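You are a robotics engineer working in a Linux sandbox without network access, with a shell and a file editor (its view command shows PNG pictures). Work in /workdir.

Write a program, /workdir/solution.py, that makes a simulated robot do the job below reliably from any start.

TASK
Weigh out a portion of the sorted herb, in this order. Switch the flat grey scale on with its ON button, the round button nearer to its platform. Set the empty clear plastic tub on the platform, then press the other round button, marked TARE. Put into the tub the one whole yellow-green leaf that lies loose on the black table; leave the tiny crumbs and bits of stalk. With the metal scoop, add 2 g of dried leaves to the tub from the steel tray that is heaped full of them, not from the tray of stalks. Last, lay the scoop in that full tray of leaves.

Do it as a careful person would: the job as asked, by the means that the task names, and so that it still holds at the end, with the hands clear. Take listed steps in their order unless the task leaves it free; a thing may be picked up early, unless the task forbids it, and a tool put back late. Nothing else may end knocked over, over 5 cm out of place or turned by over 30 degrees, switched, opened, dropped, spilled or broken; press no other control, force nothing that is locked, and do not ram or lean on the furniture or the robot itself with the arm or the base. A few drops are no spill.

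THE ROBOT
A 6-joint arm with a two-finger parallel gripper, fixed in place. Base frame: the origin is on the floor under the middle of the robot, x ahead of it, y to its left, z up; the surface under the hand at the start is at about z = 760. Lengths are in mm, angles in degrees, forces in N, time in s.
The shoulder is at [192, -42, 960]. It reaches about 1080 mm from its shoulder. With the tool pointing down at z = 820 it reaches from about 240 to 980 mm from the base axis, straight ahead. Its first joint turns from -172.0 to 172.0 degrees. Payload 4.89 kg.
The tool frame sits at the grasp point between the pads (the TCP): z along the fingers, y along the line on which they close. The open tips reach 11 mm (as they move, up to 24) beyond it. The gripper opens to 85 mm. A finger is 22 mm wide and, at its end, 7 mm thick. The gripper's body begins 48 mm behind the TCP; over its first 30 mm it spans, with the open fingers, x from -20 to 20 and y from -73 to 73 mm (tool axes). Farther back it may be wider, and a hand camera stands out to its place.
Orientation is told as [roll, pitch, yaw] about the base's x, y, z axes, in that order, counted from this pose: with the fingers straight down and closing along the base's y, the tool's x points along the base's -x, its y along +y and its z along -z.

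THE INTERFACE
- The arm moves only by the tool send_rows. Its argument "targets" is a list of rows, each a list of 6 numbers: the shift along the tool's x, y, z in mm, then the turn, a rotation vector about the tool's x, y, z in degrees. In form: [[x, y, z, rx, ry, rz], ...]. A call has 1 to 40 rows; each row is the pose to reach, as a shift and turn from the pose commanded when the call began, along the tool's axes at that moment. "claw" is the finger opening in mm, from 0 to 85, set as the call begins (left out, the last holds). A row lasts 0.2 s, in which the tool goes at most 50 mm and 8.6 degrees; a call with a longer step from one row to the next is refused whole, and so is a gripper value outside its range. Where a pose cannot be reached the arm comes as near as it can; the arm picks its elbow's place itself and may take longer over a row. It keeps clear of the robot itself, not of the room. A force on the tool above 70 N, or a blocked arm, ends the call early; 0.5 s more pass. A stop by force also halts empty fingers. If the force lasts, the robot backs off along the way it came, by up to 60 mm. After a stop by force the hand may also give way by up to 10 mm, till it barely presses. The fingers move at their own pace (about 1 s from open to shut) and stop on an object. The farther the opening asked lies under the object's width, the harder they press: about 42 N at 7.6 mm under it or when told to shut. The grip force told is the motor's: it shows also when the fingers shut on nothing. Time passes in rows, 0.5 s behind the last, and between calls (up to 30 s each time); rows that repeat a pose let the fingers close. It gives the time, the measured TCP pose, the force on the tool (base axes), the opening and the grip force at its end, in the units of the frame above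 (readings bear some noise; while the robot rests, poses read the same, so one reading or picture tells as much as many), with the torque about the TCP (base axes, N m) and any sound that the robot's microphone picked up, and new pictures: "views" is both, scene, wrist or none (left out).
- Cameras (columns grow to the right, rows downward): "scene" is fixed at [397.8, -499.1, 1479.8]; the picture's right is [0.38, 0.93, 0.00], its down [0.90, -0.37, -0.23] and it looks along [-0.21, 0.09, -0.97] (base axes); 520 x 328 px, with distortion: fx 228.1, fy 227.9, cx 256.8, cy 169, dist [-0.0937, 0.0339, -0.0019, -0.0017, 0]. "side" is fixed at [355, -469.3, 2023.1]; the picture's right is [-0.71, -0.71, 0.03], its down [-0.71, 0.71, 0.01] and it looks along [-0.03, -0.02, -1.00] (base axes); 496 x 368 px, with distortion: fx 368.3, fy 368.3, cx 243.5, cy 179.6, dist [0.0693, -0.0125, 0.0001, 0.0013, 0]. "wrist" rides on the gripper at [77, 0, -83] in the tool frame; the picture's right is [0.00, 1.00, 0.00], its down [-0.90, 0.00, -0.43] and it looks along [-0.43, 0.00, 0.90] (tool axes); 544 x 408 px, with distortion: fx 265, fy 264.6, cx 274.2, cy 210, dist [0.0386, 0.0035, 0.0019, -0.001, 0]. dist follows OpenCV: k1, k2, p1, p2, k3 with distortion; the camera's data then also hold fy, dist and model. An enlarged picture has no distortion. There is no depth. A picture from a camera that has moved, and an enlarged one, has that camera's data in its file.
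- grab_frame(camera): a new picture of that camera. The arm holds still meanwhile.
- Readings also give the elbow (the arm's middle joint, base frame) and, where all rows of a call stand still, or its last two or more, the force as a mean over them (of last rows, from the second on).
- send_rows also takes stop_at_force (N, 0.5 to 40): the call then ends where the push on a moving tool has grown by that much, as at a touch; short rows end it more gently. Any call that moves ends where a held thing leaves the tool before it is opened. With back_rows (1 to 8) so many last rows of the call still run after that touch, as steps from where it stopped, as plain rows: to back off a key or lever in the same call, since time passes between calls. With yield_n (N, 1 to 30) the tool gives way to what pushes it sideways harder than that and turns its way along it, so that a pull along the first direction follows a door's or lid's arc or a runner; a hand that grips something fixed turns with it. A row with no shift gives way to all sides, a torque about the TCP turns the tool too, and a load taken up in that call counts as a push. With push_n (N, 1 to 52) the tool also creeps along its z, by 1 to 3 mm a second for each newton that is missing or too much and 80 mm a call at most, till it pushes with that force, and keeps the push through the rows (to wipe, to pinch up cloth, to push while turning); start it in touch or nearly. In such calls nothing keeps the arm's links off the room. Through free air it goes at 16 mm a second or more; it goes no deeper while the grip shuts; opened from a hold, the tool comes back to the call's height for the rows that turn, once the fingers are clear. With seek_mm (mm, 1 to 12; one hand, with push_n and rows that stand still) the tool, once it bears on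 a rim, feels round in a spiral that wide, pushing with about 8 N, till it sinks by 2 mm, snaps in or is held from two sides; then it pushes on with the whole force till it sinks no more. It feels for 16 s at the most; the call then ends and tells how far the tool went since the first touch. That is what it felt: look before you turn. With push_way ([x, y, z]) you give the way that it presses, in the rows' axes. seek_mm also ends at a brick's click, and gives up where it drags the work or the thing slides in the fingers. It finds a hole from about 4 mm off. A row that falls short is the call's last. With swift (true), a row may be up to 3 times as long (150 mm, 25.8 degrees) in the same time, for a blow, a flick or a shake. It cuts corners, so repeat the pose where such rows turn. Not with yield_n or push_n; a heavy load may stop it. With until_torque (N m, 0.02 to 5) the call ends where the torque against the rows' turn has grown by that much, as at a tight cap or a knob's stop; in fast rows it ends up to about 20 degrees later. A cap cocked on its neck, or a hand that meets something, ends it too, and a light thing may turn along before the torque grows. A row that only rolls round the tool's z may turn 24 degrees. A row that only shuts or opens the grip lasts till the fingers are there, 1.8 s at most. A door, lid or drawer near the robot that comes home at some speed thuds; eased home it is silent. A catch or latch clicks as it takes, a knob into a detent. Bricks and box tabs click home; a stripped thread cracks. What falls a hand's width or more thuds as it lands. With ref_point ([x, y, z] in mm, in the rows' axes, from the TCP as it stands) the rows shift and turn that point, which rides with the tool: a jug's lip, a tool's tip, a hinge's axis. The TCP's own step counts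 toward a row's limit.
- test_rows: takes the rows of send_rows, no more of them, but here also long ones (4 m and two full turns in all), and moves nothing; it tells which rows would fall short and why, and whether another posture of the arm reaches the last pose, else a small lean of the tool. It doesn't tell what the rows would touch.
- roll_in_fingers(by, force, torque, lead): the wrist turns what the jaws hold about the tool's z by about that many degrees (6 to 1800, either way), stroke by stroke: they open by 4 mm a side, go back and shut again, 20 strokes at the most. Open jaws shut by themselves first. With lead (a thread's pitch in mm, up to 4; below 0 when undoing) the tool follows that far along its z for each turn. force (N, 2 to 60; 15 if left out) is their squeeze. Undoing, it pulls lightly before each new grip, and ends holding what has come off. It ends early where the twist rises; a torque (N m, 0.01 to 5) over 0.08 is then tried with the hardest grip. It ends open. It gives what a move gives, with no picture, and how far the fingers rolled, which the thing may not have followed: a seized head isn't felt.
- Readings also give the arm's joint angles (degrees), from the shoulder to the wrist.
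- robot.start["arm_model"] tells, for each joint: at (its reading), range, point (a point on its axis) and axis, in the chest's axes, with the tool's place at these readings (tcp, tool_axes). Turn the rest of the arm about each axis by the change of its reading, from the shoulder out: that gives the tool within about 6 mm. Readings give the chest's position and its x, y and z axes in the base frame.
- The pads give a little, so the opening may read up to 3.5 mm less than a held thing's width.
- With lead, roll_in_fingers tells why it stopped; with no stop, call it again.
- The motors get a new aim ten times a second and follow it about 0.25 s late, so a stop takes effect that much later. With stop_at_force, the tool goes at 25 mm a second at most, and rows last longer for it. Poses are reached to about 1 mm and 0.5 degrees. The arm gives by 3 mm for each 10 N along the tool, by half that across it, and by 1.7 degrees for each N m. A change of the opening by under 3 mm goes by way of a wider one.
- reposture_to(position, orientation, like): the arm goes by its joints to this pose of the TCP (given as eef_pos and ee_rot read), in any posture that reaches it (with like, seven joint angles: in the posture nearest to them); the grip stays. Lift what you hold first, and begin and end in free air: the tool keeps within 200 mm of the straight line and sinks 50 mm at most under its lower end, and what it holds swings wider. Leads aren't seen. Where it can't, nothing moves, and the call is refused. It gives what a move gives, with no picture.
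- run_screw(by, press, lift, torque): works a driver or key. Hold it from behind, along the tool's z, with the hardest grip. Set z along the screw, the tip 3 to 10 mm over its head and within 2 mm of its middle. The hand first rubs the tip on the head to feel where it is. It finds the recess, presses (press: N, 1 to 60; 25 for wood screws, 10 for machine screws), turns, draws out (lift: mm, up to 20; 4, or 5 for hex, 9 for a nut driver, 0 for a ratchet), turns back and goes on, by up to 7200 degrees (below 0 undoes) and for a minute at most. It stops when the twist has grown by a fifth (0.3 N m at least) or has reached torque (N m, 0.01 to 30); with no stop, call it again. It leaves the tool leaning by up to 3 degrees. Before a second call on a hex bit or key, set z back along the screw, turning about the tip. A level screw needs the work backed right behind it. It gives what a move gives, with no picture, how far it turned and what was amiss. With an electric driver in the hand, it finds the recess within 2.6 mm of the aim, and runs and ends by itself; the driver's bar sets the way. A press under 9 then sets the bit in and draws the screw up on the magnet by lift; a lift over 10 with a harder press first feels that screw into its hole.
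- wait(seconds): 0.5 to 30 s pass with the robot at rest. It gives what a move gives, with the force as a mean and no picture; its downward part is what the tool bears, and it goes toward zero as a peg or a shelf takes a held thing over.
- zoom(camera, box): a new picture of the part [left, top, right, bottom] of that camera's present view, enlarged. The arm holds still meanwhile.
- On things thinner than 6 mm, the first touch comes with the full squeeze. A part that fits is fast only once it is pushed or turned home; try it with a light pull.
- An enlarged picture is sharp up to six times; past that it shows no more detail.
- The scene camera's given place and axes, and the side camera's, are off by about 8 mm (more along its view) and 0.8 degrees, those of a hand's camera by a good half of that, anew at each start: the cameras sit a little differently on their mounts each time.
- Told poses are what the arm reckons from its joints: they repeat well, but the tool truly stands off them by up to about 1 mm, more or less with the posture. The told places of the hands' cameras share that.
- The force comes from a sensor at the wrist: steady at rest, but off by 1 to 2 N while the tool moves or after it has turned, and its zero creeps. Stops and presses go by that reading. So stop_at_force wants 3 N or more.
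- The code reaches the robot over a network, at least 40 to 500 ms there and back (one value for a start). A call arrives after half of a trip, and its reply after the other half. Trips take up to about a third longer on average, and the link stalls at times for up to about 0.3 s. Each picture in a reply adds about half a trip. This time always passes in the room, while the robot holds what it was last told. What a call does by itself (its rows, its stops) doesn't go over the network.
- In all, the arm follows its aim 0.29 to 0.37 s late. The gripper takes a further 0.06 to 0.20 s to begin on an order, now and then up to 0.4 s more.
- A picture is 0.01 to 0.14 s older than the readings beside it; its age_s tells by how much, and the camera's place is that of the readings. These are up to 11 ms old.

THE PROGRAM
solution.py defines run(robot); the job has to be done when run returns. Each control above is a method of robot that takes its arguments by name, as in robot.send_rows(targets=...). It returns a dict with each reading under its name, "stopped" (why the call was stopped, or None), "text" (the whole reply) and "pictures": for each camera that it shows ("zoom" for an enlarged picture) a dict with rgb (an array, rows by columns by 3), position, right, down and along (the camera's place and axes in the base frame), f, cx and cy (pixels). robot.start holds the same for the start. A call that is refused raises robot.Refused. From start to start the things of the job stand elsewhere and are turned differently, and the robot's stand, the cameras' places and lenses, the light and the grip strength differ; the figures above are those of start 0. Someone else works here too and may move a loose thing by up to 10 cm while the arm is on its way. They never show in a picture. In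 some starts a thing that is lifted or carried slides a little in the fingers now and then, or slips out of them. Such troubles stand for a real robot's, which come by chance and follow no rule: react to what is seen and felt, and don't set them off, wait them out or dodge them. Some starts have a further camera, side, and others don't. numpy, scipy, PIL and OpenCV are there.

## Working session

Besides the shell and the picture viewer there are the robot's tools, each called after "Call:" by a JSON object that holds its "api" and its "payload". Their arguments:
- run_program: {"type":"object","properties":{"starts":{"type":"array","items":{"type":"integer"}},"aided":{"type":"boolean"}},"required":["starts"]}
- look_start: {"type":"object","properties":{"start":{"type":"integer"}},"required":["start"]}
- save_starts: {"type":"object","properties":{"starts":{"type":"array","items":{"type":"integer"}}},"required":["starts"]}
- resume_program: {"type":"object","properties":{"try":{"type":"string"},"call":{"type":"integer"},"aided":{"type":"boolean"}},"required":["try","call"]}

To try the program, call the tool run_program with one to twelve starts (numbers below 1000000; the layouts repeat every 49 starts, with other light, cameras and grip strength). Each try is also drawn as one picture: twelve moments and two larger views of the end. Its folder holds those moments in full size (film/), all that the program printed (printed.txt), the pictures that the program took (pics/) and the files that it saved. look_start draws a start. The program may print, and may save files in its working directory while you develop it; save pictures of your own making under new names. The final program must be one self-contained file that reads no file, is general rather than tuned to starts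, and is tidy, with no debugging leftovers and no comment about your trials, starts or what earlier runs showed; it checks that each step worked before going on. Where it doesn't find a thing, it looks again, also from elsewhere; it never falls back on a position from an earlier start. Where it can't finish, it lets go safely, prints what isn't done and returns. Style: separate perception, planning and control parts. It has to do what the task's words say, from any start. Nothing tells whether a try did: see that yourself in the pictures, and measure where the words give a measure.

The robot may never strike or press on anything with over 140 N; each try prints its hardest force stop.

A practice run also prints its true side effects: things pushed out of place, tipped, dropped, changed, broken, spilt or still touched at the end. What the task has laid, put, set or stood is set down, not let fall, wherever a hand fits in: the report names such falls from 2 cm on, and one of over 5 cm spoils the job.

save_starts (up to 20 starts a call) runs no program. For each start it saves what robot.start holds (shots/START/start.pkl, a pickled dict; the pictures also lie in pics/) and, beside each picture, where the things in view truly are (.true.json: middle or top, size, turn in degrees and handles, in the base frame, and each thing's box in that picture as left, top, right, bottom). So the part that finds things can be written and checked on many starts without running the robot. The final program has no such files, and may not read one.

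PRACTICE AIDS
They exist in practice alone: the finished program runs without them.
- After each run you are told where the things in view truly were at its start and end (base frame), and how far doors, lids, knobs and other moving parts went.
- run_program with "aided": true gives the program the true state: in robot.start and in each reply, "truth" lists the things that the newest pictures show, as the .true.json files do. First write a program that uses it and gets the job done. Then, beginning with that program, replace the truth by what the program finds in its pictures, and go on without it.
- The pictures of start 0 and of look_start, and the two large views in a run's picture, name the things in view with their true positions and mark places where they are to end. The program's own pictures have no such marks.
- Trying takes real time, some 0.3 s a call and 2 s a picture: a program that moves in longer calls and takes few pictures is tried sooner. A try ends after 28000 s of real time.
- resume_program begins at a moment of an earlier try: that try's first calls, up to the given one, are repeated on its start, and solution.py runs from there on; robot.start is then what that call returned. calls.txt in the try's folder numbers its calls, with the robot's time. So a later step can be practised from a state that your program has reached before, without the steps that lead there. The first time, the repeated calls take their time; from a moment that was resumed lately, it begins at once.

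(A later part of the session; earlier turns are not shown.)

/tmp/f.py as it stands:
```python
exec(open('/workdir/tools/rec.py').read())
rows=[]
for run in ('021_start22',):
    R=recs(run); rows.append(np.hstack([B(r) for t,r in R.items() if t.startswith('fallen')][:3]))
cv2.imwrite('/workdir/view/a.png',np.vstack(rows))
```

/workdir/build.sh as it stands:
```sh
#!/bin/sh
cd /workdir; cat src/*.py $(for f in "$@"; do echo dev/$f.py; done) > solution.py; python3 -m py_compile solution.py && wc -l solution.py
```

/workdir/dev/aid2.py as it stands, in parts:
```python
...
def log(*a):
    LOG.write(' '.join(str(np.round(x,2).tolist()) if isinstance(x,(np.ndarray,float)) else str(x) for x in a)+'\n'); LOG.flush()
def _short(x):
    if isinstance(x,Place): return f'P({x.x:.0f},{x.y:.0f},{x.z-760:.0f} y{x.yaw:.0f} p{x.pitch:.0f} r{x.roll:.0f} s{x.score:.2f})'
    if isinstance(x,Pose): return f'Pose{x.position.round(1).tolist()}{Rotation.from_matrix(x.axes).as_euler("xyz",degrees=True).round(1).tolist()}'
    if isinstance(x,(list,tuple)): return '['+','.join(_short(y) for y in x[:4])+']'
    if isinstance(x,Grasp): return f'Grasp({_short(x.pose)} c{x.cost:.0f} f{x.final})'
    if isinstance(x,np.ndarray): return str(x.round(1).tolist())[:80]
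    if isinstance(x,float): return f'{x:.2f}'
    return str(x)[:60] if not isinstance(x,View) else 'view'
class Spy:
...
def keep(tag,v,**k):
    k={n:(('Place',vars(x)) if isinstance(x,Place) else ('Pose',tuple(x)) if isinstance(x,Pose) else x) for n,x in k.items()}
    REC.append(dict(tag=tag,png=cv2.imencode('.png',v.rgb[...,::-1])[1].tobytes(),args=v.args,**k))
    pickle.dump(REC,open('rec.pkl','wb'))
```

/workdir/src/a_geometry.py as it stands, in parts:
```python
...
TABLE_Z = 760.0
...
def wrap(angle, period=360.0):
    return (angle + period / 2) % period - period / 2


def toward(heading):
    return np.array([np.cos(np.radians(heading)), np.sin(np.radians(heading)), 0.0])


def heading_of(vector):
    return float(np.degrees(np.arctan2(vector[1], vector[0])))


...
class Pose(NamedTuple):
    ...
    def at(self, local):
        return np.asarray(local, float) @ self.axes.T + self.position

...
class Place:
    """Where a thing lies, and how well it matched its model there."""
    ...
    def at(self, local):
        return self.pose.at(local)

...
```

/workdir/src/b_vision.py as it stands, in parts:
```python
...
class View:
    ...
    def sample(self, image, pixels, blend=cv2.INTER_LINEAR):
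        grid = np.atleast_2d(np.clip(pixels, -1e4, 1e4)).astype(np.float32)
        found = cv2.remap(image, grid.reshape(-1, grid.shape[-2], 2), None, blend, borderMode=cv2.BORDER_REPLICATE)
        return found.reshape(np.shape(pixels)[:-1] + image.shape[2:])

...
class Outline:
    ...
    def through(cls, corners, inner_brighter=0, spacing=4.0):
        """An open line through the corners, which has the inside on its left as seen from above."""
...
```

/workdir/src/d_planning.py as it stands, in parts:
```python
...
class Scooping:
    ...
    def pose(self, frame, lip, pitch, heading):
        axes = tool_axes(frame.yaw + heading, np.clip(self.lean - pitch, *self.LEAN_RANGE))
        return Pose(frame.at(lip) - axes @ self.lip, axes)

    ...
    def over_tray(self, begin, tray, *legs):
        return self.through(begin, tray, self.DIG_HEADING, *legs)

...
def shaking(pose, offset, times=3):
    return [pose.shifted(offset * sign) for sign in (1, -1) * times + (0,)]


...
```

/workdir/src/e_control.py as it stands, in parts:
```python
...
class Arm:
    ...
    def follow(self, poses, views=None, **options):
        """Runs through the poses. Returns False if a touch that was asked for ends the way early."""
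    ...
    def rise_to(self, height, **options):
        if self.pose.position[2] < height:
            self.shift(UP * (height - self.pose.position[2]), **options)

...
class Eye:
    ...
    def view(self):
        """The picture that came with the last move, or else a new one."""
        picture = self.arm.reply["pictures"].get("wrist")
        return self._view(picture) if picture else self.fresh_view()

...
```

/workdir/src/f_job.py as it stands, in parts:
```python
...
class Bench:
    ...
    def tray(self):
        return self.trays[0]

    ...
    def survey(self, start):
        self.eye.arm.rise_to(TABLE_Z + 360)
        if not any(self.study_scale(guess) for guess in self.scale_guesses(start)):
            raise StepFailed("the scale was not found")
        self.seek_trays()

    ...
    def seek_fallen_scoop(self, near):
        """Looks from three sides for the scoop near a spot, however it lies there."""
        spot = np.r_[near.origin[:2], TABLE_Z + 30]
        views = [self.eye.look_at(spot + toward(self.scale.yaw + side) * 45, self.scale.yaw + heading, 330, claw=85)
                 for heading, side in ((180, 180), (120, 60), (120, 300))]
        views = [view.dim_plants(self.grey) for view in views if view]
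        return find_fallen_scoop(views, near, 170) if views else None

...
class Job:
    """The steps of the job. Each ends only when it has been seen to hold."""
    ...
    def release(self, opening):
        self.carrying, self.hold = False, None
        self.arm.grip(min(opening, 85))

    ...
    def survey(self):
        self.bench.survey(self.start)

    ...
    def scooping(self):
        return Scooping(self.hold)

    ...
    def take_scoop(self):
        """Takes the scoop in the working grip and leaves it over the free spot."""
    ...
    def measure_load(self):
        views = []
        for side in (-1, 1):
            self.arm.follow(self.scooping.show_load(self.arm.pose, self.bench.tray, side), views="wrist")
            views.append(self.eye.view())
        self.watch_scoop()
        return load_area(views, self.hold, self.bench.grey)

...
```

View /workdir/view/a.png

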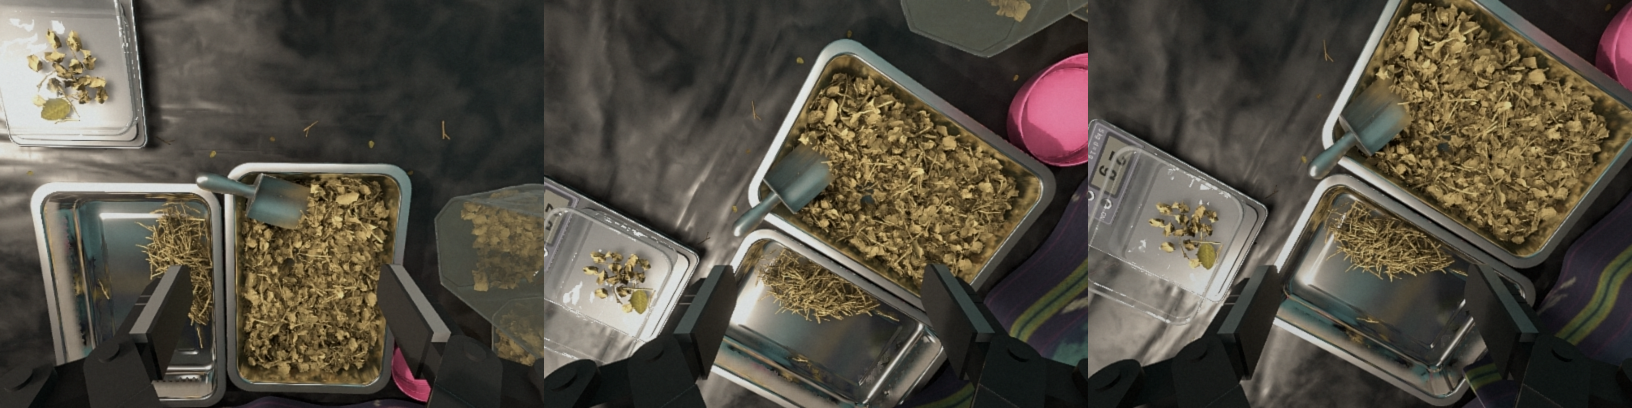

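```bash
cd /workdir && cat > dev/x1.py <<'E'
import random
def run(robot):
    job=Job(Spy(robot)); arm=job.arm; b=job.bench
    job.survey(); job.take_scoop(); tray=b.tray
    P=[(12,0),(12,8),(12,16),(19,8),(19,20),(26,15),(26,30),(33,30)]
    rnd=random.Random(int(b.scale.x*100)); out=[]
    spots=[[x,y] for x in (-105,-70,-35,0) for y in (-10,25,55)]; rnd.shuffle(spots)
    order=rnd.sample(P,8)+rnd.sample(P,4)
    for i,(h,s) in enumerate(order):
        try:
            job.take_scoop()
            sc=job.scooping; spot=spots[i%12]
            lip=lambda way,height: np.r_[spot,height]+toward(70)*way
            arm.follow(sc.over_tray(arm.pose,tray,(lip(-s,110),20,30),(lip(-s,48),35,20),(lip(-s,h),35,5),(lip(0,h),30,6),(lip(0,55),0,6),([-50,40,115],-15,20)))
            arm.follow(shaking(arm.pose,toward(heading_of(arm.pose.axes[:,0]))*15),swift=True)
            a=job.measure_load(); vs=job.eye.view(); keep(f'load{i}_1',vs,hold=job.hold,load=a)
            r=a
            if a>150:
                arm.follow(job.scooping.through(arm.pose,tray,95,([-95,-5,80],20,20),([-95,-15,62],115,20)))
                arm.follow(shaking(arm.pose,toward(tray.yaw+95)*10),swift=True)
                arm.follow(job.scooping.through(arm.pose,tray,95,([-95,-5,90],40,20)))
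                r=job.measure_load(); keep(f'loadr{i}_1',job.eye.view(),hold=job.hold,load=r)
            out.append(f'{h},{s}:{a:.0f}/{r:.0f}'); log('DIG',h,s,spot,a,r,job.scooping.lean)
        except Mishap as e:
            out.append(str(e)[:20]); break
    print(*out)
    if job.hold and arm.width>12:
        k=int(b.scale.x*10)%3
        arm.follow(job.scooping.over_tray(arm.pose,tray,([-60,10,(110,140,45)[k]],(20,-5,35)[k],20)))
    near=Place(*(arm.pose@job.hold).at([30,0,0])); pose=arm.pose@job.hold
    job.release(50); arm.rise_to(TABLE_Z+200,speed=20)
    ff=globals()['find_fallen_scoop']
    def rec(vs,near,reach):
        for i,v in enumerate(vs): keep(f'fallen_{i}',v,near=near,grey=b.grey,last=pose)
        return ff(vs,near,reach)
    globals()['find_fallen_scoop']=rec
    print(_short(b.seek_fallen_scoop(near)))
E
./build.sh aid2 x1
```

```text
1677 solution.py
```

Call:
{"api": "run_program", "payload": {"starts": [0,3,7,19,35,1,17,12], "aided": true}}

```text
start 0: the program ran to its end; ended at 235 s after 91 calls; force stops 0; side effects: jar open was pushed out of place; scoop was dropped, not set down; tea scoop was let fall 8 cm into its place; picture: runs/022_start0/film.png
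truly, at the start (base frame, mm): scale power button middle [190.0, -564.0, 777.0], slid to -0.0 (shut 0.0, open 2.0); weighing tub middle [-13.0, -790.0, 782.0], turned -51.0 degrees; scale platform top [269.0, -623.0, 781.0], turned -135.0 degrees; scale tare button middle [175.0, -549.0, 777.0], slid to -0.0 (shut 0.0, open 2.0); stemmed leaf middle [353.0, -508.0, 763.0], turned -1.0 degrees; tea scoop middle [479.0, -139.0, 777.0], turned -102.0 degrees; herb tray middle [661.0, -599.0, 782.0], turned -135.0 degrees; herb tray top [661.0, -599.0, 763.0], turned -135.0 degrees; kitchen scale middle [247.0, -601.0, 770.0], turned -135.0 degrees
truly, at the end (base frame, mm): weighing tub middle [-13.0, -790.0, 782.0], turned -51.0 degrees; scale platform top [269.0, -623.0, 781.0], turned -135.0 degrees; stemmed leaf middle [353.0, -508.0, 763.0], turned -1.0 degrees; tea scoop middle [582.0, -586.0, 799.0], turned -146.0 degrees; herb tray middle [661.0, -599.0, 782.0], turned -135.0 degrees; herb tray top [661.0, -599.0, 763.0], turned -135.0 degrees; stalk tray middle [517.0, -779.0, 782.0], turned -135.0 degrees; leaf crumb middle [447.0, -574.0, 761.0], turned -85.0 degrees; leaf crumb middle [489.0, -503.0, 761.0], turned 25.0 degrees; stalk end middle [389.0, -604.0, 761.0], turned 15.0 degrees; ikat cloth middle [575.0, -985.0, 1099.0], its own corners [[1001.0, -565.0, 770.0], [132.0, -1428.0, 768.0], [125.0, -1440.0, 1422.0], [1082.0, -483.0, 1422.0]], 3% lying open; stalk end middle [516.0, -457.0, 761.0], turned -100.0 degrees; kitchen scale middle [247.0, -601.0, 770.0], turned -135.0 degrees; screw lid middle [880.0, -561.0, 772.0], turned -105.0 degrees; leaf jar middle [870.0, -372.0, 886.0], turned -116.0 degrees
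truly, parts that move: scale power button slides from 0 (shut) to 2 (open) mm: -0 at the start, -0 to -0 on the way, -0 at the end; scale tare button slides from 0 (shut) to 2 (open) mm: -0 at the start, -0 to -0 on the way, -0 at the end; syrup pump slides from 0 (shut) to 13 (open) mm: -0 at the start, -0 to -0 on the way, -0 at the end
33,30:52/52 26,15:46/46 19,20:849/140 12,0:852/18 12,16:793/56 12,8:64/64 it slipped out of th
None

start 3: the program ran to its end; ended at 92 s after 47 calls; force stops 1, the hardest at 70 N; side effects: tea scoop was let fall 5 cm into its place; picture: runs/022_start3/film.png
truly, at the start (base frame, mm): weighing tub middle [10.0, -629.0, 782.0], turned 127.0 degrees; scale platform top [305.0, -588.0, 781.0], turned -135.0 degrees; stemmed leaf middle [404.0, -453.0, 763.0], turned -30.0 degrees; tea scoop middle [595.0, -220.0, 777.0], turned -52.0 degrees; herb tray middle [697.0, -564.0, 782.0], turned -135.0 degrees; herb tray top [697.0, -564.0, 763.0], turned -135.0 degrees; stalk end middle [552.0, -422.0, 761.0], turned -100.0 degrees; leaf crumb middle [482.0, -539.0, 761.0], turned -85.0 degrees; leaf jar middle [834.0, -351.0, 886.0], turned -123.0 degrees; stalk end middle [424.0, -569.0, 761.0], turned 15.0 degrees; kitchen scale middle [283.0, -566.0, 770.0], turned -135.0 degrees
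truly, at the end (base frame, mm): weighing tub middle [10.0, -629.0, 782.0], turned 127.0 degrees; scale platform top [305.0, -588.0, 781.0], turned -135.0 degrees; stemmed leaf middle [404.0, -453.0, 763.0], turned -30.0 degrees; tea scoop middle [587.0, -547.0, 808.0], turned -157.0 degrees; herb tray middle [696.0, -564.0, 782.0], turned -135.0 degrees; herb tray top [696.0, -564.0, 763.0], turned -135.0 degrees; stalk tray middle [552.0, -744.0, 782.0], turned -135.0 degrees; leaf crumb middle [482.0, -539.0, 761.0], turned -85.0 degrees; stalk end middle [424.0, -569.0, 761.0], turned 15.0 degrees; ikat cloth middle [610.0, -950.0, 1099.0], its own corners [[1037.0, -530.0, 770.0], [167.0, -1393.0, 768.0], [160.0, -1405.0, 1422.0], [1117.0, -448.0, 1422.0]], 3% lying open; leaf crumb middle [525.0, -468.0, 761.0], turned 25.0 degrees; stalk end middle [552.0, -422.0, 761.0], turned -100.0 degrees; kitchen scale middle [283.0, -566.0, 770.0], turned -135.0 degrees; leaf jar middle [842.0, -349.0, 886.0], turned -123.0 degrees; screw lid middle [916.0, -525.0, 772.0], turned -105.0 degrees
truly, parts that move: scale power button slides from 0 (shut) to 2 (open) mm: -0 at the start, -0 to -0 on the way, -0 at the end; scale tare button slides from 0 (shut) to 2 (open) mm: -0 at the start, -0 to -0 on the way, -0 at the end; syrup pump slides from 0 (shut) to 13 (open) mm: -0 at the start, -0 to -0 on the way, -0 at the end
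stopped in row 25: t
P(570,-550,58 y23 p5 r-6 s0.58)

start 7: the program ran to its end; ended at 117 s after 66 calls; force stops 0; side effects: tea scoop was let fall 3 cm into its place; picture: runs/022_start7/film.png
truly, at the start (base frame, mm): scale power button middle [584.0, -265.0, 777.0], slid to -0.0 (shut 0.0, open 2.0); weighing tub middle [524.0, -568.0, 782.0], turned -118.0 degrees; scale platform top [681.0, -250.0, 781.0], turned -90.0 degrees; scale tare button middle [562.0, -265.0, 777.0], slid to -0.0 (shut 0.0, open 2.0); stemmed leaf middle [573.0, -134.0, 763.0], turned -165.0 degrees; tea scoop middle [617.0, 23.0, 777.0], turned 150.0 degrees; herb tray middle [941.0, 44.0, 782.0], turned -90.0 degrees; herb tray top [941.0, 44.0, 763.0], turned -90.0 degrees; kitchen scale middle [650.0, -250.0, 770.0], turned -90.0 degrees
truly, at the end (base frame, mm): weighing tub middle [524.0, -568.0, 782.0], turned -118.0 degrees; scale platform top [681.0, -250.0, 781.0], turned -90.0 degrees; stemmed leaf middle [573.0, -134.0, 763.0], turned -165.0 degrees; tea scoop middle [854.0, -15.0, 804.0], turned -115.0 degrees; herb tray middle [941.0, 44.0, 782.0], turned -90.0 degrees; herb tray top [941.0, 44.0, 763.0], turned -90.0 degrees; leaf crumb middle [772.0, -90.0, 761.0], turned -40.0 degrees; stalk tray middle [966.0, -185.0, 782.0], turned -90.0 degrees; leaf crumb middle [752.0, -10.0, 761.0], turned 70.0 degrees; stalk end middle [739.0, 42.0, 761.0], turned -55.0 degrees; stalk end middle [752.0, -152.0, 761.0], turned 60.0 degrees; leaf jar middle [888.0, 291.0, 886.0], turned -78.0 degrees; ikat cloth middle [1153.0, -290.0, 1099.0], its own corners [[1158.0, 308.0, 770.0], [1153.0, -916.0, 768.0], [1156.0, -930.0, 1422.0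], [1156.0, 423.0, 1422.0]], 3% lying open; screw lid middle [1069.0, 226.0, 772.0], turned -60.0 degrees; kitchen scale middle [650.0, -250.0, 770.0], turned -90.0 degrees; screw lid middle [1038.0, 388.0, 1003.0], turned -82.0 degrees
truly, parts that move: scale power button slides from 0 (shut) to 2 (open) mm: -0 at the start, -0 to -0 on the way, -0 at the end; scale tare button slides from 0 (shut) to 2 (open) mm: -0 at the start, -0 to -0 on the way, -0 at the end; syrup pump slides from 0 (shut) to 13 (open) mm: -0 at the start, -0 to -0 on the way, -0 at the end
it slipped out of th
P(848,-29,57 y66 p10 r7 s0.54)

start 19: the program ran to its end; ended at 436 s after 144 calls; force stops 0; side effects: jar open was pushed out of place; scoop was dropped, not set down; tea scoop was let fall 10 cm into its place; picture: runs/022_start19/film.png
truly, at the start (base frame, mm): weighing tub middle [524.0, -605.0, 782.0], turned -100.0 degrees; scale platform top [631.0, -250.0, 781.0], turned -90.0 degrees; scale tare button middle [512.0, -265.0, 777.0], slid to -0.0 (shut 0.0, open 2.0); stemmed leaf middle [538.0, -29.0, 763.0], turned 157.0 degrees; tea scoop middle [568.0, -108.0, 777.0], turned 7.0 degrees; herb tray middle [891.0, 44.0, 782.0], turned -90.0 degrees; herb tray top [891.0, 44.0, 763.0], turned -90.0 degrees
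truly, at the end (base frame, mm): weighing tub middle [524.0, -605.0, 782.0], turned -100.0 degrees; scale platform top [631.0, -250.0, 781.0], turned -90.0 degrees; scale tare button middle [512.0, -265.0, 777.0], slid to -0.0 (shut 0.0, open 2.0); stemmed leaf middle [538.0, -29.0, 763.0], turned 157.0 degrees; tea scoop middle [794.0, -14.0, 805.0], turned -106.0 degrees; herb tray middle [891.0, 44.0, 782.0], turned -90.0 degrees; herb tray top [891.0, 44.0, 763.0], turned -90.0 degrees; stalk tray middle [916.0, -185.0, 782.0], turned -90.0 degrees; leaf crumb middle [722.0, -90.0, 761.0], turned -40.0 degrees; stalk end middle [702.0, -152.0, 761.0], turned 60.0 degrees; ikat cloth middle [1103.0, -290.0, 1099.0], its own corners [[1108.0, 308.0, 770.0], [1103.0, -916.0, 768.0], [1106.0, -930.0, 1422.0], [1106.0, 423.0, 1422.0]], 3% lying open; stalk end middle [689.0, 42.0, 761.0], turned -55.0 degrees; kitchen scale middle [600.0, -250.0, 770.0], turned -90.0 degrees; screw lid middle [1019.0, 226.0, 772.0], turned -60.0 degrees
truly, parts that move: scale tare button slides from 0 (shut) to 2 (open) mm: -0 at the start, -0 to -0 on the way, -0 at the end; scale power button slides from 0 (shut) to 2 (open) mm: -0 at the start, -0 to -0 on the way, -0 at the end; syrup pump slides from 0 (shut) to 13 (open) mm: -0 at the start, -0 to -0 on the way, -0 at the end
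12,16:874/42 26,15:219/65 19,8:410/84 19,20:375/47 12,0:1042/83 26,30:51/51 12,8:207/5 33,30:38/38 12,0:119/119 19,8:968/467 12,16:1062/51 33,30:76/76
P(790,-28,58 y75 p9 r4 s0.61)

start 35: the program ran to its end; ended at 159 s after 81 calls; force stops 0; side effects: scoop was dropped, not set down; tea scoop was let fall 9 cm into its place; picture: runs/022_start35/film.png
truly, at the start (base frame, mm): scale power button middle [584.0, -315.0, 777.0], slid to -0.0 (shut 0.0, open 2.0); weighing tub middle [533.0, -573.0, 782.0], turned 60.0 degrees; scale platform top [681.0, -300.0, 781.0], turned -90.0 degrees; scale tare button middle [562.0, -315.0, 777.0], slid to -0.0 (shut 0.0, open 2.0); stemmed leaf middle [705.0, -177.0, 763.0], turned 18.0 degrees; tea scoop middle [666.0, -28.0, 777.0], turned 71.0 degrees; herb tray middle [941.0, -6.0, 782.0], turned -90.0 degrees; herb tray top [941.0, -6.0, 763.0], turned -90.0 degrees; stalk end middle [739.0, -8.0, 761.0], turned -55.0 degrees; stalk end middle [752.0, -202.0, 761.0], turned 60.0 degrees; kitchen scale middle [650.0, -300.0, 770.0], turned -90.0 degrees; stalk end middle [740.0, 164.0, 761.0], turned 10.0 degrees; leaf jar middle [888.0, 241.0, 886.0], turned -78.0 degrees; stalk tray middle [966.0, -235.0, 782.0], turned -90.0 degrees
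truly, at the end (base frame, mm): weighing tub middle [533.0, -573.0, 782.0], turned 60.0 degrees; scale platform top [681.0, -300.0, 781.0], turned -90.0 degrees; stemmed leaf middle [705.0, -177.0, 763.0], turned 18.0 degrees; tea scoop middle [854.0, -73.0, 806.0], turned -111.0 degrees; herb tray middle [941.0, -6.0, 782.0], turned -90.0 degrees; herb tray top [941.0, -6.0, 763.0], turned -90.0 degrees; leaf crumb middle [772.0, -140.0, 761.0], turned -40.0 degrees; stalk tray middle [966.0, -235.0, 782.0], turned -90.0 degrees; leaf crumb middle [752.0, -60.0, 761.0], turned 70.0 degrees; stalk end middle [752.0, -202.0, 761.0], turned 60.0 degrees; stalk end middle [739.0, -8.0, 761.0], turned -55.0 degrees; ikat cloth middle [1153.0, -340.0, 1099.0], its own corners [[1158.0, 258.0, 770.0], [1153.0, -966.0, 768.0], [1156.0, -980.0, 1422.0], [1156.0, 373.0, 1422.0]], 3% lying open; kitchen scale middle [650.0, -300.0, 770.0], turned -90.0 degrees; leaf jar middle [909.0, 277.0, 886.0], turned -85.0 degrees; screw lid middle [1069.0, 176.0, 772.0], turned -60.0 degrees
truly, parts that move: scale power button slides from 0 (shut) to 2 (open) mm: -0 at the start, -0 to -0 on the way, -0 at the end; scale tare button slides from 0 (shut) to 2 (open) mm: -0 at the start, -0 to -0 on the way, -0 at the end; syrup pump slides from 0 (shut) to 13 (open) mm: -0 at the start, -0 to -0 on the way, -0 at the end
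19,8:72/72 stopped in row 25: t
P(848,-88,58 y71 p9 r-8 s0.52)

start 1: the program ran to its end; ended at 185 s after 78 calls; force stops 0; side effects: tea scoop was let fall 3 cm into its place; picture: runs/022_start1/film.png
truly, at the start (base frame, mm): scale power button middle [484.0, -315.0, 777.0], slid to -0.0 (shut 0.0, open 2.0); weighing tub middle [484.0, -551.0, 782.0], turned 96.0 degrees; scale platform top [581.0, -300.0, 781.0], turned -90.0 degrees; scale tare button middle [462.0, -315.0, 777.0], slid to -0.0 (shut 0.0, open 2.0); stemmed leaf middle [605.0, -164.0, 763.0], turned -108.0 degrees; tea scoop middle [438.0, -159.0, 777.0], turned -4.0 degrees; herb tray middle [841.0, -6.0, 782.0], turned -90.0 degrees; herb tray top [841.0, -6.0, 763.0], turned -90.0 degrees; kitchen scale middle [550.0, -300.0, 770.0], turned -90.0 degrees; small screw lid middle [660.0, -640.0, 767.0], turned -90.0 degrees
truly, at the end (base frame, mm): weighing tub middle [484.0, -551.0, 782.0], turned 96.0 degrees; scale platform top [581.0, -300.0, 781.0], turned -90.0 degrees; stemmed leaf middle [605.0, -164.0, 763.0], turned -108.0 degrees; tea scoop middle [788.0, -61.0, 805.0], turned -124.0 degrees; herb tray middle [841.0, -6.0, 782.0], turned -90.0 degrees; herb tray top [841.0, -6.0, 763.0], turned -90.0 degrees; stalk tray middle [866.0, -235.0, 782.0], turned -90.0 degrees; ikat cloth middle [1053.0, -340.0, 1099.0], its own corners [[1058.0, 258.0, 770.0], [1053.0, -966.0, 768.0], [1056.0, -980.0, 1422.0], [1056.0, 373.0, 1422.0]], 3% lying open; leaf crumb middle [672.0, -140.0, 761.0], turned -40.0 degrees; leaf crumb middle [652.0, -60.0, 761.0], turned 70.0 degrees; stalk end middle [652.0, -202.0, 761.0], turned 60.0 degrees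; stalk end middle [639.0, -8.0, 761.0], turned -55.0 degrees; screw lid middle [969.0, 176.0, 772.0], turned -60.0 degrees; kitchen scale middle [550.0, -300.0, 770.0], turned -90.0 degrees; leaf jar middle [809.0, 277.0, 886.0], turned -82.0 degrees
truly, parts that move: scale power button slides from 0 (shut) to 2 (open) mm: -0 at the start, -0 to -0 on the way, -0 at the end; scale tare button slides from 0 (shut) to 2 (open) mm: -0 at the start, -0 to -0 on the way, -0 at the end; syrup pump slides from 0 (shut) to 13 (open) mm: -0 at the start, -0 to -0 on the way, -0 at the end
12,0:849/58 19,8:49/49 26,15:55/55 12,16:546/77 19,20:1522/29 it slipped out of th
P(777,-74,56 y55 p5 r11 s0.57)

start 17: the program ran to its end; ended at 454 s after 165 calls; force stops 0; side effects: jar open was pushed out of place; scoop was dropped, not set down; tea scoop was let fall 12 cm into its place; picture: runs/022_start17/film.png
truly, at the start (base frame, mm): scale power button middle [190.0, -635.0, 777.0], slid to -0.0 (shut 0.0, open 2.0); weighing tub middle [-1.0, -849.0, 782.0], turned 35.0 degrees; scale platform top [270.0, -694.0, 781.0], turned -135.0 degrees; scale tare button middle [175.0, -620.0, 777.0], slid to -0.0 (shut 0.0, open 2.0); stemmed leaf middle [387.0, -470.0, 763.0], turned -19.0 degrees; tea scoop middle [411.0, -336.0, 777.0], turned -38.0 degrees; herb tray middle [661.0, -670.0, 782.0], turned -135.0 degrees; herb tray top [661.0, -670.0, 763.0], turned -135.0 degrees; kitchen scale middle [248.0, -672.0, 770.0], turned -135.0 degrees
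truly, at the end (base frame, mm): weighing tub middle [-1.0, -849.0, 782.0], turned 35.0 degrees; scale platform top [270.0, -694.0, 781.0], turned -135.0 degrees; stemmed leaf middle [387.0, -470.0, 763.0], turned -19.0 degrees; tea scoop middle [561.0, -647.0, 802.0], turned -159.0 degrees; herb tray middle [661.0, -670.0, 782.0], turned -135.0 degrees; herb tray top [661.0, -670.0, 763.0], turned -135.0 degrees; stalk tray middle [517.0, -849.0, 782.0], turned -135.0 degrees; leaf crumb middle [447.0, -645.0, 761.0], turned -85.0 degrees; leaf crumb middle [489.0, -574.0, 761.0], turned 25.0 degrees; stalk end middle [389.0, -675.0, 761.0], turned 15.0 degrees; ikat cloth middle [575.0, -1056.0, 1099.0], its own corners [[1001.0, -636.0, 770.0], [132.0, -1499.0, 768.0], [125.0, -1511.0, 1422.0], [1082.0, -554.0, 1422.0]], 3% lying open; kitchen scale middle [248.0, -672.0, 770.0], turned -135.0 degrees; screw lid middle [880.0, -631.0, 772.0], turned -105.0 degrees; leaf jar middle [860.0, -440.0, 886.0], turned -137.0 degrees
truly, parts that move: scale power button slides from 0 (shut) to 2 (open) mm: -0 at the start, -0 to -0 on the way, -0 at the end; scale tare button slides from 0 (shut) to 2 (open) mm: -0 at the start, -0 to -0 on the way, -0 at the end; syrup pump slides from 0 (shut) to 13 (open) mm: -0 at the start, -0 to -0 on the way, -0 at the end
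12,8:764/347 12,16:1284/485 26,30:1159/130 12,0:704/54 19,8:367/283 19,20:726/210 26,15:451/307 33,30:324/238 33,30:195/113 19,20:1258/140 26,30:175/197 12,8:1008/564
P(546,-652,54 y20 p12 r-0 s0.53)

start 12: the program ran to its end; ended at 400 s after 153 calls; force stops 0; side effects: scoop was dropped, not set down; tea scoop was let fall 9 cm into its place; picture: runs/022_start12/film.png
truly, at the start (base frame, mm): weighing tub middle [476.0, -575.0, 782.0], turned -5.0 degrees; scale platform top [581.0, -250.0, 781.0], turned -90.0 degrees; stemmed leaf middle [541.0, -86.0, 763.0], turned -44.0 degrees; tea scoop middle [404.0, 55.0, 777.0], turned -164.0 degrees; herb tray middle [841.0, 44.0, 782.0], turned -90.0 degrees; herb tray top [841.0, 44.0, 763.0], turned -90.0 degrees; leaf jar middle [788.0, 291.0, 886.0], turned -78.0 degrees
truly, at the end (base frame, mm): weighing tub middle [476.0, -575.0, 782.0], turned -5.0 degrees; scale platform top [581.0, -250.0, 781.0], turned -90.0 degrees; stemmed leaf middle [541.0, -86.0, 763.0], turned -44.0 degrees; tea scoop middle [746.0, -23.0, 805.0], turned -120.0 degrees; herb tray middle [841.0, 44.0, 782.0], turned -90.0 degrees; herb tray top [841.0, 44.0, 763.0], turned -90.0 degrees; stalk tray middle [866.0, -186.0, 782.0], turned -90.0 degrees; leaf crumb middle [672.0, -90.0, 761.0], turned -40.0 degrees; stalk end middle [652.0, -152.0, 761.0], turned 60.0 degrees; ikat cloth middle [1053.0, -290.0, 1099.0], its own corners [[1058.0, 308.0, 770.0], [1053.0, -917.0, 768.0], [1056.0, -930.0, 1422.0], [1057.0, 423.0, 1422.0]], 3% lying open; leaf crumb middle [652.0, -10.0, 761.0], turned 70.0 degrees; stalk end middle [639.0, 41.0, 761.0], turned -55.0 degrees; kitchen scale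 middle [550.0, -250.0, 770.0], turned -90.0 degrees; screw lid middle [969.0, 226.0, 772.0], turned -60.0 degrees
truly, parts that move: scale power button slides from 0 (shut) to 2 (open) mm: -0 at the start, -0 to -0 on the way, -0 at the end; scale tare button slides from 0 (shut) to 2 (open) mm: -0 at the start, -0 to -0 on the way, -0 at the end; syrup pump slides from 0 (shut) to 13 (open) mm: -0 at the start, -0 to -0 on the way, -0 at the end
12,0:48/48 19,8:139/139 26,30:487/53 19,20:320/37 33,30:310/24 26,15:237/31 12,16:1086/24 12,8:1225/177 19,20:659/10 12,8:16/16 12,0:385/19 26,30:19/19
P(735,-37,57 y60 p11 r-0 s0.47)
```

```bash
cd /workdir && for s in 0 7 1 3 35; do echo == $s; grep -v '^     no:' runs/022_start$s/log.txt | grep -B3 -A2 'stop:.*\(left the tool\|row 25\)' | cut -c1-200; done; for s in 0 3 7 19 26 35 1; do echo "021 $s: $(grep -c 'left the tool' runs/021_start$s/log.txt) $(grep 'MISHAP' runs/021_start$s/log.txt | tr '\n' ';')"; done; cat tools/kin.py | head -60; cat tools/t_kin3.py
```

```text
== 0
210s #80 p33   scoop_in_hand = Pose[13.5, 1.2, 19.5][-174.5, -52.3, 1.7]
210s #80 p33   load_area = 64.42
DIG 12 8 [0, -10] 64.42 64.42 52.27
   stop: stopped in row 7: the held thing left the tool; the commanded pose is now the measured one [545.7, -583.1, 901.1] [-0.6, 1.0, -0.1]
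MISHAP it slipped out of the fingers
224s #84 p33   grip = 50.40
== 7
85s #47 p18   grip = 24.00
89s #49 p18   grip = 19.60
91s #51 p19   scoop_in_hand = Pose[18.3, 2.9, 15.7][-163.6, -38.9, 1.1]
   stop: stopped in row 14: the held thing left the tool; the commanded pose is now the measured on [849.0, -34.3, 869.9] [-0.1, -0.7, -0.2]
MISHAP it slipped out of the fingers
106s #54 p19   grip = 50.40
== 1
166s #69 p30   scoop_in_hand = Pose[8.0, 1.5, 21.0][-175.7, -58.0, 1.4]
166s #69 p30   load_area = 29.29
DIG 19 20 [-70, 55] 1521.55 29.29 58.01
   stop: stopped in row 37: the held thing left the tool; the commanded pose is now the measured on [770.0, -84.0, 891.3] [-3.2, 5.3, 0.5]
MISHAP it slipped out of the fingers
176s #71 p30   grip = 50.40
== 3
54s #32 p14   scoop_in_hand = Pose[18.2, 1.4, 15.6][-167.0, -39.5, 1.8]
71s #37 p16   scoop_in_hand = Pose[18.4, 2.4, 15.0][-168.5, -40.2, 1.5]
71s #37 p16   load_area = 804.59
   stop: stopped in row 25: the force on the tool passed its limit at 70 N (the readings are from a [651.2, -471.7, 942.7] [-0.8, 2.3, -1.3]
MISHAP stopped in row 25: the force on the tool passed its limit at 70 N (the readings are from after the stop); the commanded pose is now the measured one
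81s #40 p16   grip = 50.00
== 35
DIG 19 8 [0, -10] 72.19 72.19 39.79
137s #66 p26   scoop_in_hand = Pose[17.9, 2.5, 17.3][-167.1, -40.2, -1.0]
137s #66 p26   load_area = 1371.06
   stop: stopped in row 25: the arm was blocked (hand on something outside); the commanded pose is  [842.5, 41.5, 940.9] [7.6, 1.0, -3.0]
MISHAP stopped in row 25: the arm was blocked (hand on something outside); the commanded pose is now the measured one
149s #69 p26   grip = 49.60
021 0: 0 
021 3: 0 
021 7: 0 MISHAP a pose was out of reach;MISHAP a pose was out of reach;MISHAP a pose was out of reach;MISHAP a pose was out of reach;MISHAP a pose was out of reach;MISHAP a pose was out of reach;MISHAP a pose was out of reach;
021 19: 0 
021 26: 1 MISHAP the fingers did not get a good hold of the leaf;MISHAP it slipped out of the fingers;MISHAP a pose was out of reach;
021 35: 1 MISHAP it slipped out of the fingers;MISHAP the fingers did not get a good hold of the leaf;
021 1: 1 MISHAP it slipped out of the fingers;
exec(open('/workdir/tools/pv.py').read()); exec(open('/workdir/src/d_planning.py').read())
_s=open('/workdir/dev/old_control.py').read(); exec(_s[:_s.index('class Dropped')])
HOLD=Pose(np.array([18.9,0,11.5]),turn('xyz',[180,-28.7,0]))
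def setup(s):
    st=pickle.load(open(f'/workdir/shots/{s}/start.pkl','rb')); K=Kinematics(st); S=scale_of(truth(s))
    S=S if S.local([0,0,760])[0]<0 else replace(S,yaw=wrap(S.yaw+180))
    return K,S,Place(*S.at([260,294,0])[:2],760,S.yaw),pose_of(st),np.array(st['joint angles'])[K.used]
def trace(K,q,poses):
    Q=[];R=[];H=[]
    for p in poses:
        q,r=K.follow(q,[p]); pts=K.forward(q)[2]; Q.append(q);R.append(r);H.append(pts[3:5,2].min()-760)
    return np.array(Q),np.array(R),np.array(H)
def home(K,S,p0,q0):
    goal=Scooping(HOLD).pose(S,[-50,380,130],0)
    for lw in (False,True):
        Q,R,H=trace(K,q0,glide(p0,goal,long_way=lw))
        if R[-1]>0: return goal,Q[-1]
exec(open('/workdir/tools/kin.py').read())
def hold(lean):
    sco=Place(0,0,760+27.5); p=handle_grip(sco,40).shifted([10,0,0]); h=p.inverse@sco.pose
    R=turn('y',-(lean-40)); return Pose(R@h.position,R@h.axes)
for lean in (40,32,55):
  sc=Scooping(hold(lean)); print('lean',round(sc.lean),sc.lip)
  res={}
  for s,y0 in ((0,-45),(1,0)):
    K,S0,Y,p0,q0=setup(s)
    for bx in (-581,-681):
      for by in (200,300):
        o=-turn('z',y0)@[bx,by,0]; S=Place(o[0],o[1],760,y0); Y=Place(*S.at([260,294,0])[:2],760,y0)
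        g=sc.pose(S,[-50,380,60],0,90); q=trace(K,q0,glide(p0,g))[0][-1]
        def go(name,P):
            global g,q
            Q,R,H=trace(K,q,P); g,q=P[-1],Q[-1]; ext=max(Y.local(p.at(hand_points(20)))[:,1].max() for p in P)
            res.setdefault(name,[]).append((R.min(),H.min(),Q[:,2].min(),ext,np.abs(np.diff(Q,axis=0)).max() if len(Q)>1 else 0))
        for spot in ((-95,15),(-45,15),(-10,15),(-70,45)):
            go(f'dig{spot}',sc.dig(g,Y,spot,35)); go('show',sc.show_load(g,Y,1))
        for pt in (60,75,85): go(f'shed{pt}',sc.shed(g,Y,pt)); go('show',sc.show_load(g,Y,-1))
        go('hover',sc.hover(g,S,35)); go('tip',sc.tip_out(g,S)); go('back',sc.tip_back(g,S)); go('hover',sc.hover(g,S,25)); go('lay',sc.lay(g,Y))
  print(' | '.join(f'{n} r{min(x[0] for x in v):.0f} h{min(x[1] for x in v):.0f} e{min(x[2] for x in v):.0f} y{max(x[3] for x in v):.0f} dq{max(x[4] for x in v):.0f}' for n,v in res.items()))
```

```bash
cd /workdir && grep -v '^     no:' runs/021_start7/log.txt | grep -B3 -A3 'REACH' | cut -c1-260 | head -40; for s in 26 35 1; do echo == $s;  grep -v '^     no:' runs/021_start$s/log.txt | grep -B4 -A8 'left the tool' | cut -c1-160; done;  grep -v '^     no:' runs/021_start26/log.txt | grep -B5 -A3 'REACH' | cut -c1-260
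```

```text
175s #112 p46   close_in = [Grasp(Pose[492.2, 53.0, 787.9][180.0, 0.0, -25.1] c100 fFalse),P(512,43,28 y335 p0 r10 s0.73)]
177s #113 p46   grip = 24.00
180s #115 p46   grip = 18.40
   REACH , 130.7, 144.6, 90.4, -175.3] elbow: [159.9, -11.9, 1373.1] out of reach, approached as far as the arm can: row 3 (row 3: joint 6 at its end (1 is at the shoulder); short by 8.0 mm and 6.0 degrees) jo [-10.5, 13.7, 0.0, 130.7, 144.6, 90.4, -175.3]
MISHAP a pose was out of reach
183s #117 > let_go
   REACH 0.0, 125.0, 127.4, 90.4, -175.3] elbow: [78.1, 4.0, 1385.1] out of reach, approached as far as the arm can: row 6 (row 6: joint 6 at its end (1 is at the shoulder); short by 12.0 mm and 6.0 degrees) j [-10.5, 2.3, 0.0, 125.0, 127.4, 90.4, -175.3]
MISHAP a pose was out of reach
187s #119 p47   grip = 32.00
188s #120 > seek scoop
--
207s #133 p51   close_in = [Grasp(Pose[495.8, 48.4, 787.9][180.0, 0.0, -22.8] c118 fFalse),P(516,41,28 y343 p0 r9 s0.73)]
209s #134 p51   grip = 24.00
212s #136 p51   grip = 18.00
   REACH , 131.2, 144.7, 90.3, -175.1] elbow: [158.0, -11.9, 1374.0] out of reach, approached as far as the arm can: row 2 (row 2: joint 6 at its end (1 is at the shoulder); short by 9.0 mm and 7.0 degrees) jo [-11.2, 13.3, 0.0, 131.2, 144.7, 90.3, -175.1]
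MISHAP a pose was out of reach
215s #138 > let_go
   REACH 0.0, 125.4, 127.6, 90.3, -175.1] elbow: [76.2, 3.7, 1385.1] out of reach, approached as far as the arm can: row 6 (row 6: joint 6 at its end (1 is at the shoulder); short by 12.0 mm and 6.0 degrees) j [-11.2, 2.0, 0.0, 125.4, 127.6, 90.3, -175.1]
MISHAP a pose was out of reach
218s #140 p52   grip = 32.00
219s #141 > seek scoop
--
239s #154 p56   close_in = [Grasp(Pose[487.6, 48.5, 787.9][180.0, 0.0, -21.4] c118 fFalse),P(508,42,28 y345 p0 r9 s0.73)]
240s #155 p56   grip = 24.40
244s #157 p56   grip = 18.00
   REACH , 132.4, 144.4, 90.3, -175.4] elbow: [150.0, -11.0, 1375.0] out of reach, approached as far as the arm can: row 1 (row 1: joint 6 at its end (1 is at the shoulder); short by 3.0 mm and 2.0 degrees) jo [-11.4, 12.3, 0.0, 132.4, 144.4, 90.3, -175.4]
MISHAP a pose was out of reach
246s #159 > let_go
   REACH 0.0, 126.6, 126.8, 90.3, -175.4] elbow: [65.1, 6.0, 1384.9] out of reach, approached as far as the arm can: row 6 (row 6: joint 6 at its end (1 is at the shoulder); short by 12.0 mm and 6.0 degrees) j [-11.4, 0.6, 0.0, 126.6, 126.8, 90.3, -175.4]
MISHAP a pose was out of reach
250s #161 p57   grip = 32.00
251s #162 > seek scoop
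--
473s #288 p90   grip = 19.60
475s #290 p91   scoop_in_hand = Pose[14.8, -1.7, 20.6][170.5, -49.9, -2.9]
486s #293 p91   grip = 34.00
   REACH , 0.0, 3.4, 59.3, 79.5, 39.0] elbow: [450.0, -58.2, 1119.1] out of reach, approached as far as the arm can: row 14 (row 14: joint 3 at its end (1 is at the shoulder); short by 4.0 mm and 4.0 degrees)  [-9.5, 68.0, 0.0, 3.4, 59.3, 79.5, 39.0]
MISHAP a pose was out of reach
492s #298 > let_go
493s #299 p92   grip = 85.20
== 26
223s #125 p54   find_scoop = P(435,-310,28 y133 p0 r10 s0.62)
223s #125 p54   close_in = [Grasp(Pose[458.0, -335.5, 787.9][180.0, -40.0, 133.5] c0 fTrue),P(435,-310,28 y133 p0 r10 s0.62)]
226s #126 p54   grip = 23.60
230s #128 p54   grip = 19.30
   stop: stopped in row 1: the held thing left the tool; the commanded pose is now the measured one [460.0, -333.8, 813.0] [-0.8, -0.5, -0.2]
MISHAP it slipped out of the fingers
232s #130 > let_go
234s #131 p55   grip = 30.10
244s #138 p58   find_fallen_scoop = P(444,-310,26 y134 p3 r9 s0.70)
244s #138 > close_in scoop
250s #141 p59   follow_fallen_scoop = P(443,-311,26 y134 p3 r9 s0.63)
254s #142 p60   follow_fallen_scoop = P(442,-312,26 y134 p3 r9 s0.60)
257s #143 p61   follow_fallen_scoop = P(442,-312,26 y133 p3 r9 s0.53)
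== 35
114s #77 p34   find_leaf = P(707,-174,0 y21 p-0 r-0 s0.90)
114s #77 p34   close_in = [Grasp(Pose[707.0, -173.7, 787.0][180.0, 0.0, 90.7] c113 fFalse),P(707,-174,0 y21 p-0 r-0 s0.90)]
   stop: stopped in row 4: the force on the tool changed by as much as was asked; the commanded pos [707.2, -174.0, 779.4] [-0.5, 0.1, 0.4]
118s #80 p34   grip = 22.40
   stop: stopped in row 3: the held thing left the tool; the commanded pose is now the measured one [709.2, -172.4, 789.0] [-0.6, 1.1, 0.1]
MISHAP it slipped out of the fingers
120s #81 > let_go
   stop: stopped in row 4: the force on the tool changed by as much as was asked; the commanded pos [708.8, -173.3, 786.1] [-0.5, 0.1, 0.8]
122s #83 p34   grip = 34.40
127s #87 p36   herb_area_in_tub = 0.00
127s #87 > seek leaf
130s #89 p37   find_leaf = P(704,-179,0 y41 p-0 r-0 s0.99)
130s #89 p37   seek = P(704,-179,0 y41 p-0 r-0 s0.99)
== 1
140s #88 p40   find_scoop = P(454,-160,28 y175 p0 r15 s0.56)
140s #88 p40   close_in = [Grasp(Pose[476.0, -162.4, 787.9][180.0, 0.0, 175.4] c100 fFalse),P(454,-160,28 y175 p0 r15 s0.56)]
142s #89 p40   grip = 23.90
145s #91 p40   grip = 18.10
   stop: stopped in row 8: the held thing left the tool; the commanded pose is now the measured one [500.5, -112.0, 812.4] [0.4, 2.3, -1.3]
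MISHAP it slipped out of the fingers
148s #93 > let_go
150s #94 p41   grip = 30.00
158s #101 p44   find_fallen_scoop = P(474,-137,28 y162 p2 r10 s0.62)
158s #101 > close_in scoop
163s #104 p45   follow_fallen_scoop = P(475,-137,28 y162 p2 r10 s0.65)
166s #105 p46   follow_fallen_scoop = P(474,-137,28 y162 p2 r10 s0.63)
169s #106 p47   follow_fallen_scoop = P(474,-137,28 y161 p2 r10 s0.53)
475s #211 p92   read_display = 2
475s #211 p92   pour = 2
475s #211 > lay_scoop
   stop: stopped in row 8: the force on the tool changed by as much as was asked; the commanded pos [643.7, -538.4, 804.7] [-0.3, 0.0, 1.4]
487s #214 p92   grip = 33.70
   REACH 0, 26.9, 81.1, 90.4, -175.4] elbow: [293.9, -252.9, 1209.0] out of reach, approached as far as the arm can: row 23 (row 23: joint 6 at its end (1 is at the shoulder); short by 2.0 mm and 10.0 degrees) [-48.3, 54.1, 0.0, 26.9, 81.1, 90.4, -175.4]
MISHAP a pose was out of reach
503s #224 > let_go
504s #225 p94   grip = 85.10
```

```bash
cd /workdir && cat > dev/x2.py <<'E'
def run(robot):
    def t(name,A):
        try: r=robot.test_rows(targets=[[0,0,0,0,0,float(a)] for a in A])['text']
        except robot.Refused as e: r='REF '+str(e)
        print(name,'->',r[:230].replace('\n',' '))
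    print(robot.start['joint angles'])
    for s in (1,-1):
        A=s*np.arange(35,260,35)
        t(f'{s} wrapped 245',wrap(A)); t(f'{s} plain 245',A)
        A=s*np.arange(35,340,35)
        t(f'{s} wrapped 315',wrap(A)); t(f'{s} plain 315',A)
        A=s*np.r_[np.arange(35,260,35),210,175,140,105,70,35,0,-35,-70,-105]
        t(f'{s} wrapped 245 and back to -105',wrap(A)); t(f'{s} plain',A)
E
./build.sh x2
```

```text
1598 solution.py
```

Call:
{"api": "run_program", "payload": {"starts": [0], "aided": true}}

```text
start 0: the program ran to its end; ended at 3 s after 12 calls; force stops 0; side effects: none; picture: runs/023_start0/film.png
truly, at the start (base frame, mm): scale power button middle [190.0, -564.0, 777.0], slid to -0.0 (shut 0.0, open 2.0); weighing tub middle [-13.0, -790.0, 782.0], turned -51.0 degrees; scale platform top [269.0, -623.0, 781.0], turned -135.0 degrees; scale tare button middle [175.0, -549.0, 777.0], slid to -0.0 (shut 0.0, open 2.0); stemmed leaf middle [353.0, -508.0, 763.0], turned -1.0 degrees; tea scoop middle [479.0, -139.0, 777.0], turned -102.0 degrees; herb tray middle [661.0, -599.0, 782.0], turned -135.0 degrees; herb tray top [661.0, -599.0, 763.0], turned -135.0 degrees; kitchen scale middle [247.0, -601.0, 770.0], turned -135.0 degrees
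truly, at the end (base frame, mm): scale power button middle [190.0, -564.0, 777.0], slid to -0.0 (shut 0.0, open 2.0); weighing tub middle [-13.0, -790.0, 782.0], turned -51.0 degrees; scale platform top [269.0, -623.0, 781.0], turned -135.0 degrees; scale tare button middle [175.0, -549.0, 777.0], slid to -0.0 (shut 0.0, open 2.0); stemmed leaf middle [353.0, -508.0, 763.0], turned -1.0 degrees; tea scoop middle [479.0, -139.0, 777.0], turned -102.0 degrees; herb tray middle [661.0, -599.0, 782.0], turned -135.0 degrees; herb tray top [661.0, -599.0, 763.0], turned -135.0 degrees; kitchen scale middle [247.0, -601.0, 770.0], turned -135.0 degrees
truly, parts that move: scale power button slides from 0 (shut) to 2 (open) mm: -0 at the start, -0 to -0 on the way, -0 at the end; scale tare button slides from 0 (shut) to 2 (open) mm: -0 at the start, -0 to -0 on the way, -0 at the end
[-107.6, 3.6, 0.0, 103.5, 107.1, 90.0, -107.6]
1 wrapped 245 -> would fall short: row 6, 7 (row 6: joint 6 at its end (1 is at the shoulder); short by 1.0 mm and 82.0 degrees; another posture of the arm reaches the last pose)
1 plain 245 -> every row is in reach
1 wrapped 315 -> would fall short: row 6, 7, 8, 9 (row 6: joint 6 at its end (1 is at the shoulder); short by 1.0 mm and 82.0 degrees; another posture of the arm reaches the last pose)
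1 plain 315 -> would fall short: row 9 (row 9: joint 6 at its end (1 is at the shoulder); short by 1.0 mm and 32.0 degrees; another posture of the arm reaches the last pose)
1 wrapped 245 and back to -105 -> would fall short: row 6, 7, 8, 9, 17 (row 6: joint 6 at its end (1 is at the shoulder); short by 1.0 mm and 82.0 degrees; another posture of the arm reaches the last pose)
1 plain -> would fall short: row 17 (row 17: joint 6 at its end (1 is at the shoulder); short by 2.0 mm and 37.0 degrees; another posture of the arm reaches the last pose)
-1 wrapped 245 -> would fall short: row 3, 4, 5, 6 (row 3: joint 6 at its end (1 is at the shoulder); short by 2.0 mm and 37.0 degrees; another posture of the arm reaches the last pose)
-1 plain 245 -> would fall short: row 3, 4, 5, 6, 7 (row 3: joint 6 at its end (1 is at the shoulder); short by 2.0 mm and 37.0 degrees; another posture of the arm reaches the last pose)
-1 wrapped 315 -> would fall short: row 3, 4, 5, 6 (row 3: joint 6 at its end (1 is at the shoulder); short by 2.0 mm and 37.0 degrees; another posture of the arm reaches the last pose)
-1 plain 315 -> would fall short: row 3, 4, 5, 6, 7 (row 3: joint 6 at its end (1 is at the shoulder); short by 2.0 mm and 37.0 degrees; another posture of the arm reaches the last pose)
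-1 wrapped 245 and back to -105 -> would fall short: row 3, 4, 5, 6, 9, 10, 11, 12 (row 3: joint 6 at its end (1 is at the shoulder); short by 2.0 mm and 37.0 degrees; another posture of the arm reaches the last pose)
-1 plain -> would fall short: row 3, 4, 5, 6, 7, 8, 9, 10, 11, 12 (row 3: joint 6 at its end (1 is at the shoulder); short by 2.0 mm and 37.0 degrees; another posture of the arm reaches the last pose)
```

```bash
cd /workdir && grep -n -B22 -m1 'REACH' runs/021_start7/log.txt | cut -c1-170; grep -n -B8 -m1 'REACH' runs/021_start1/log.txt | cut -c1-170
```

```text
70-129s #89 p37   find_leaf = P(542,-82,0 y16 p-0 r-0 s1.00)
71-129s #89 p37   seek = P(542,-82,0 y16 p-0 r-0 s1.00)
72-129s #89 > close_in leaf
73-133s #92 p38   find_leaf = P(540,-83,0 y16 p-0 r-0 s0.99)
74-136s #93 p39   find_leaf = P(540,-83,0 y15 p-0 r-0 s1.00)
75-139s #94 p40   find_leaf = P(540,-84,0 y15 p-0 r-0 s1.00)
76-139s #94 p40   close_in = [Grasp(Pose[540.1, -83.8, 787.0][-180.0, 0.0, -165.3] c2 fTrue),P(540,-84,0 y15 p-0 r-0 s1.00)]
77-   stop: stopped in row 4: the force on the tool changed by as much as was asked; the commanded pos [540.1, -83.9, 782.1] [0.8, 0.2, 0.7]
78-144s #97 p40   grip = 25.60
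79-152s #100 p40   grip = 39.60
80-158s #105 p42   herb_area_in_tub = 644.84
81-158s #105 > add_herb
82-158s #105 > seek scoop
83-162s #107 p43   find_scoop = P(511,45,28 y333 p0 r13 s0.72)
84-162s #107 p43   seek = P(511,45,28 y333 p0 r13 s0.72)
85-162s #107 > close_in scoop
86-168s #110 p44   find_scoop = P(512,43,28 y333 p0 r12 s0.78)
87-172s #111 p45   find_scoop = P(511,42,28 y335 p0 r11 s0.73)
88-175s #112 p46   find_scoop = P(512,43,28 y335 p0 r10 s0.73)
89-175s #112 p46   close_in = [Grasp(Pose[492.2, 53.0, 787.9][180.0, 0.0, -25.1] c100 fFalse),P(512,43,28 y335 p0 r10 s0.73)]
90-177s #113 p46   grip = 24.00
91-180s #115 p46   grip = 18.40
92:   REACH , 130.7, 144.6, 90.4, -175.3] elbow: [159.9, -11.9, 1373.1] out of reach, approached as far as the arm can: row 3 (row 3: joint 6 at its end (1 is at the shou
```

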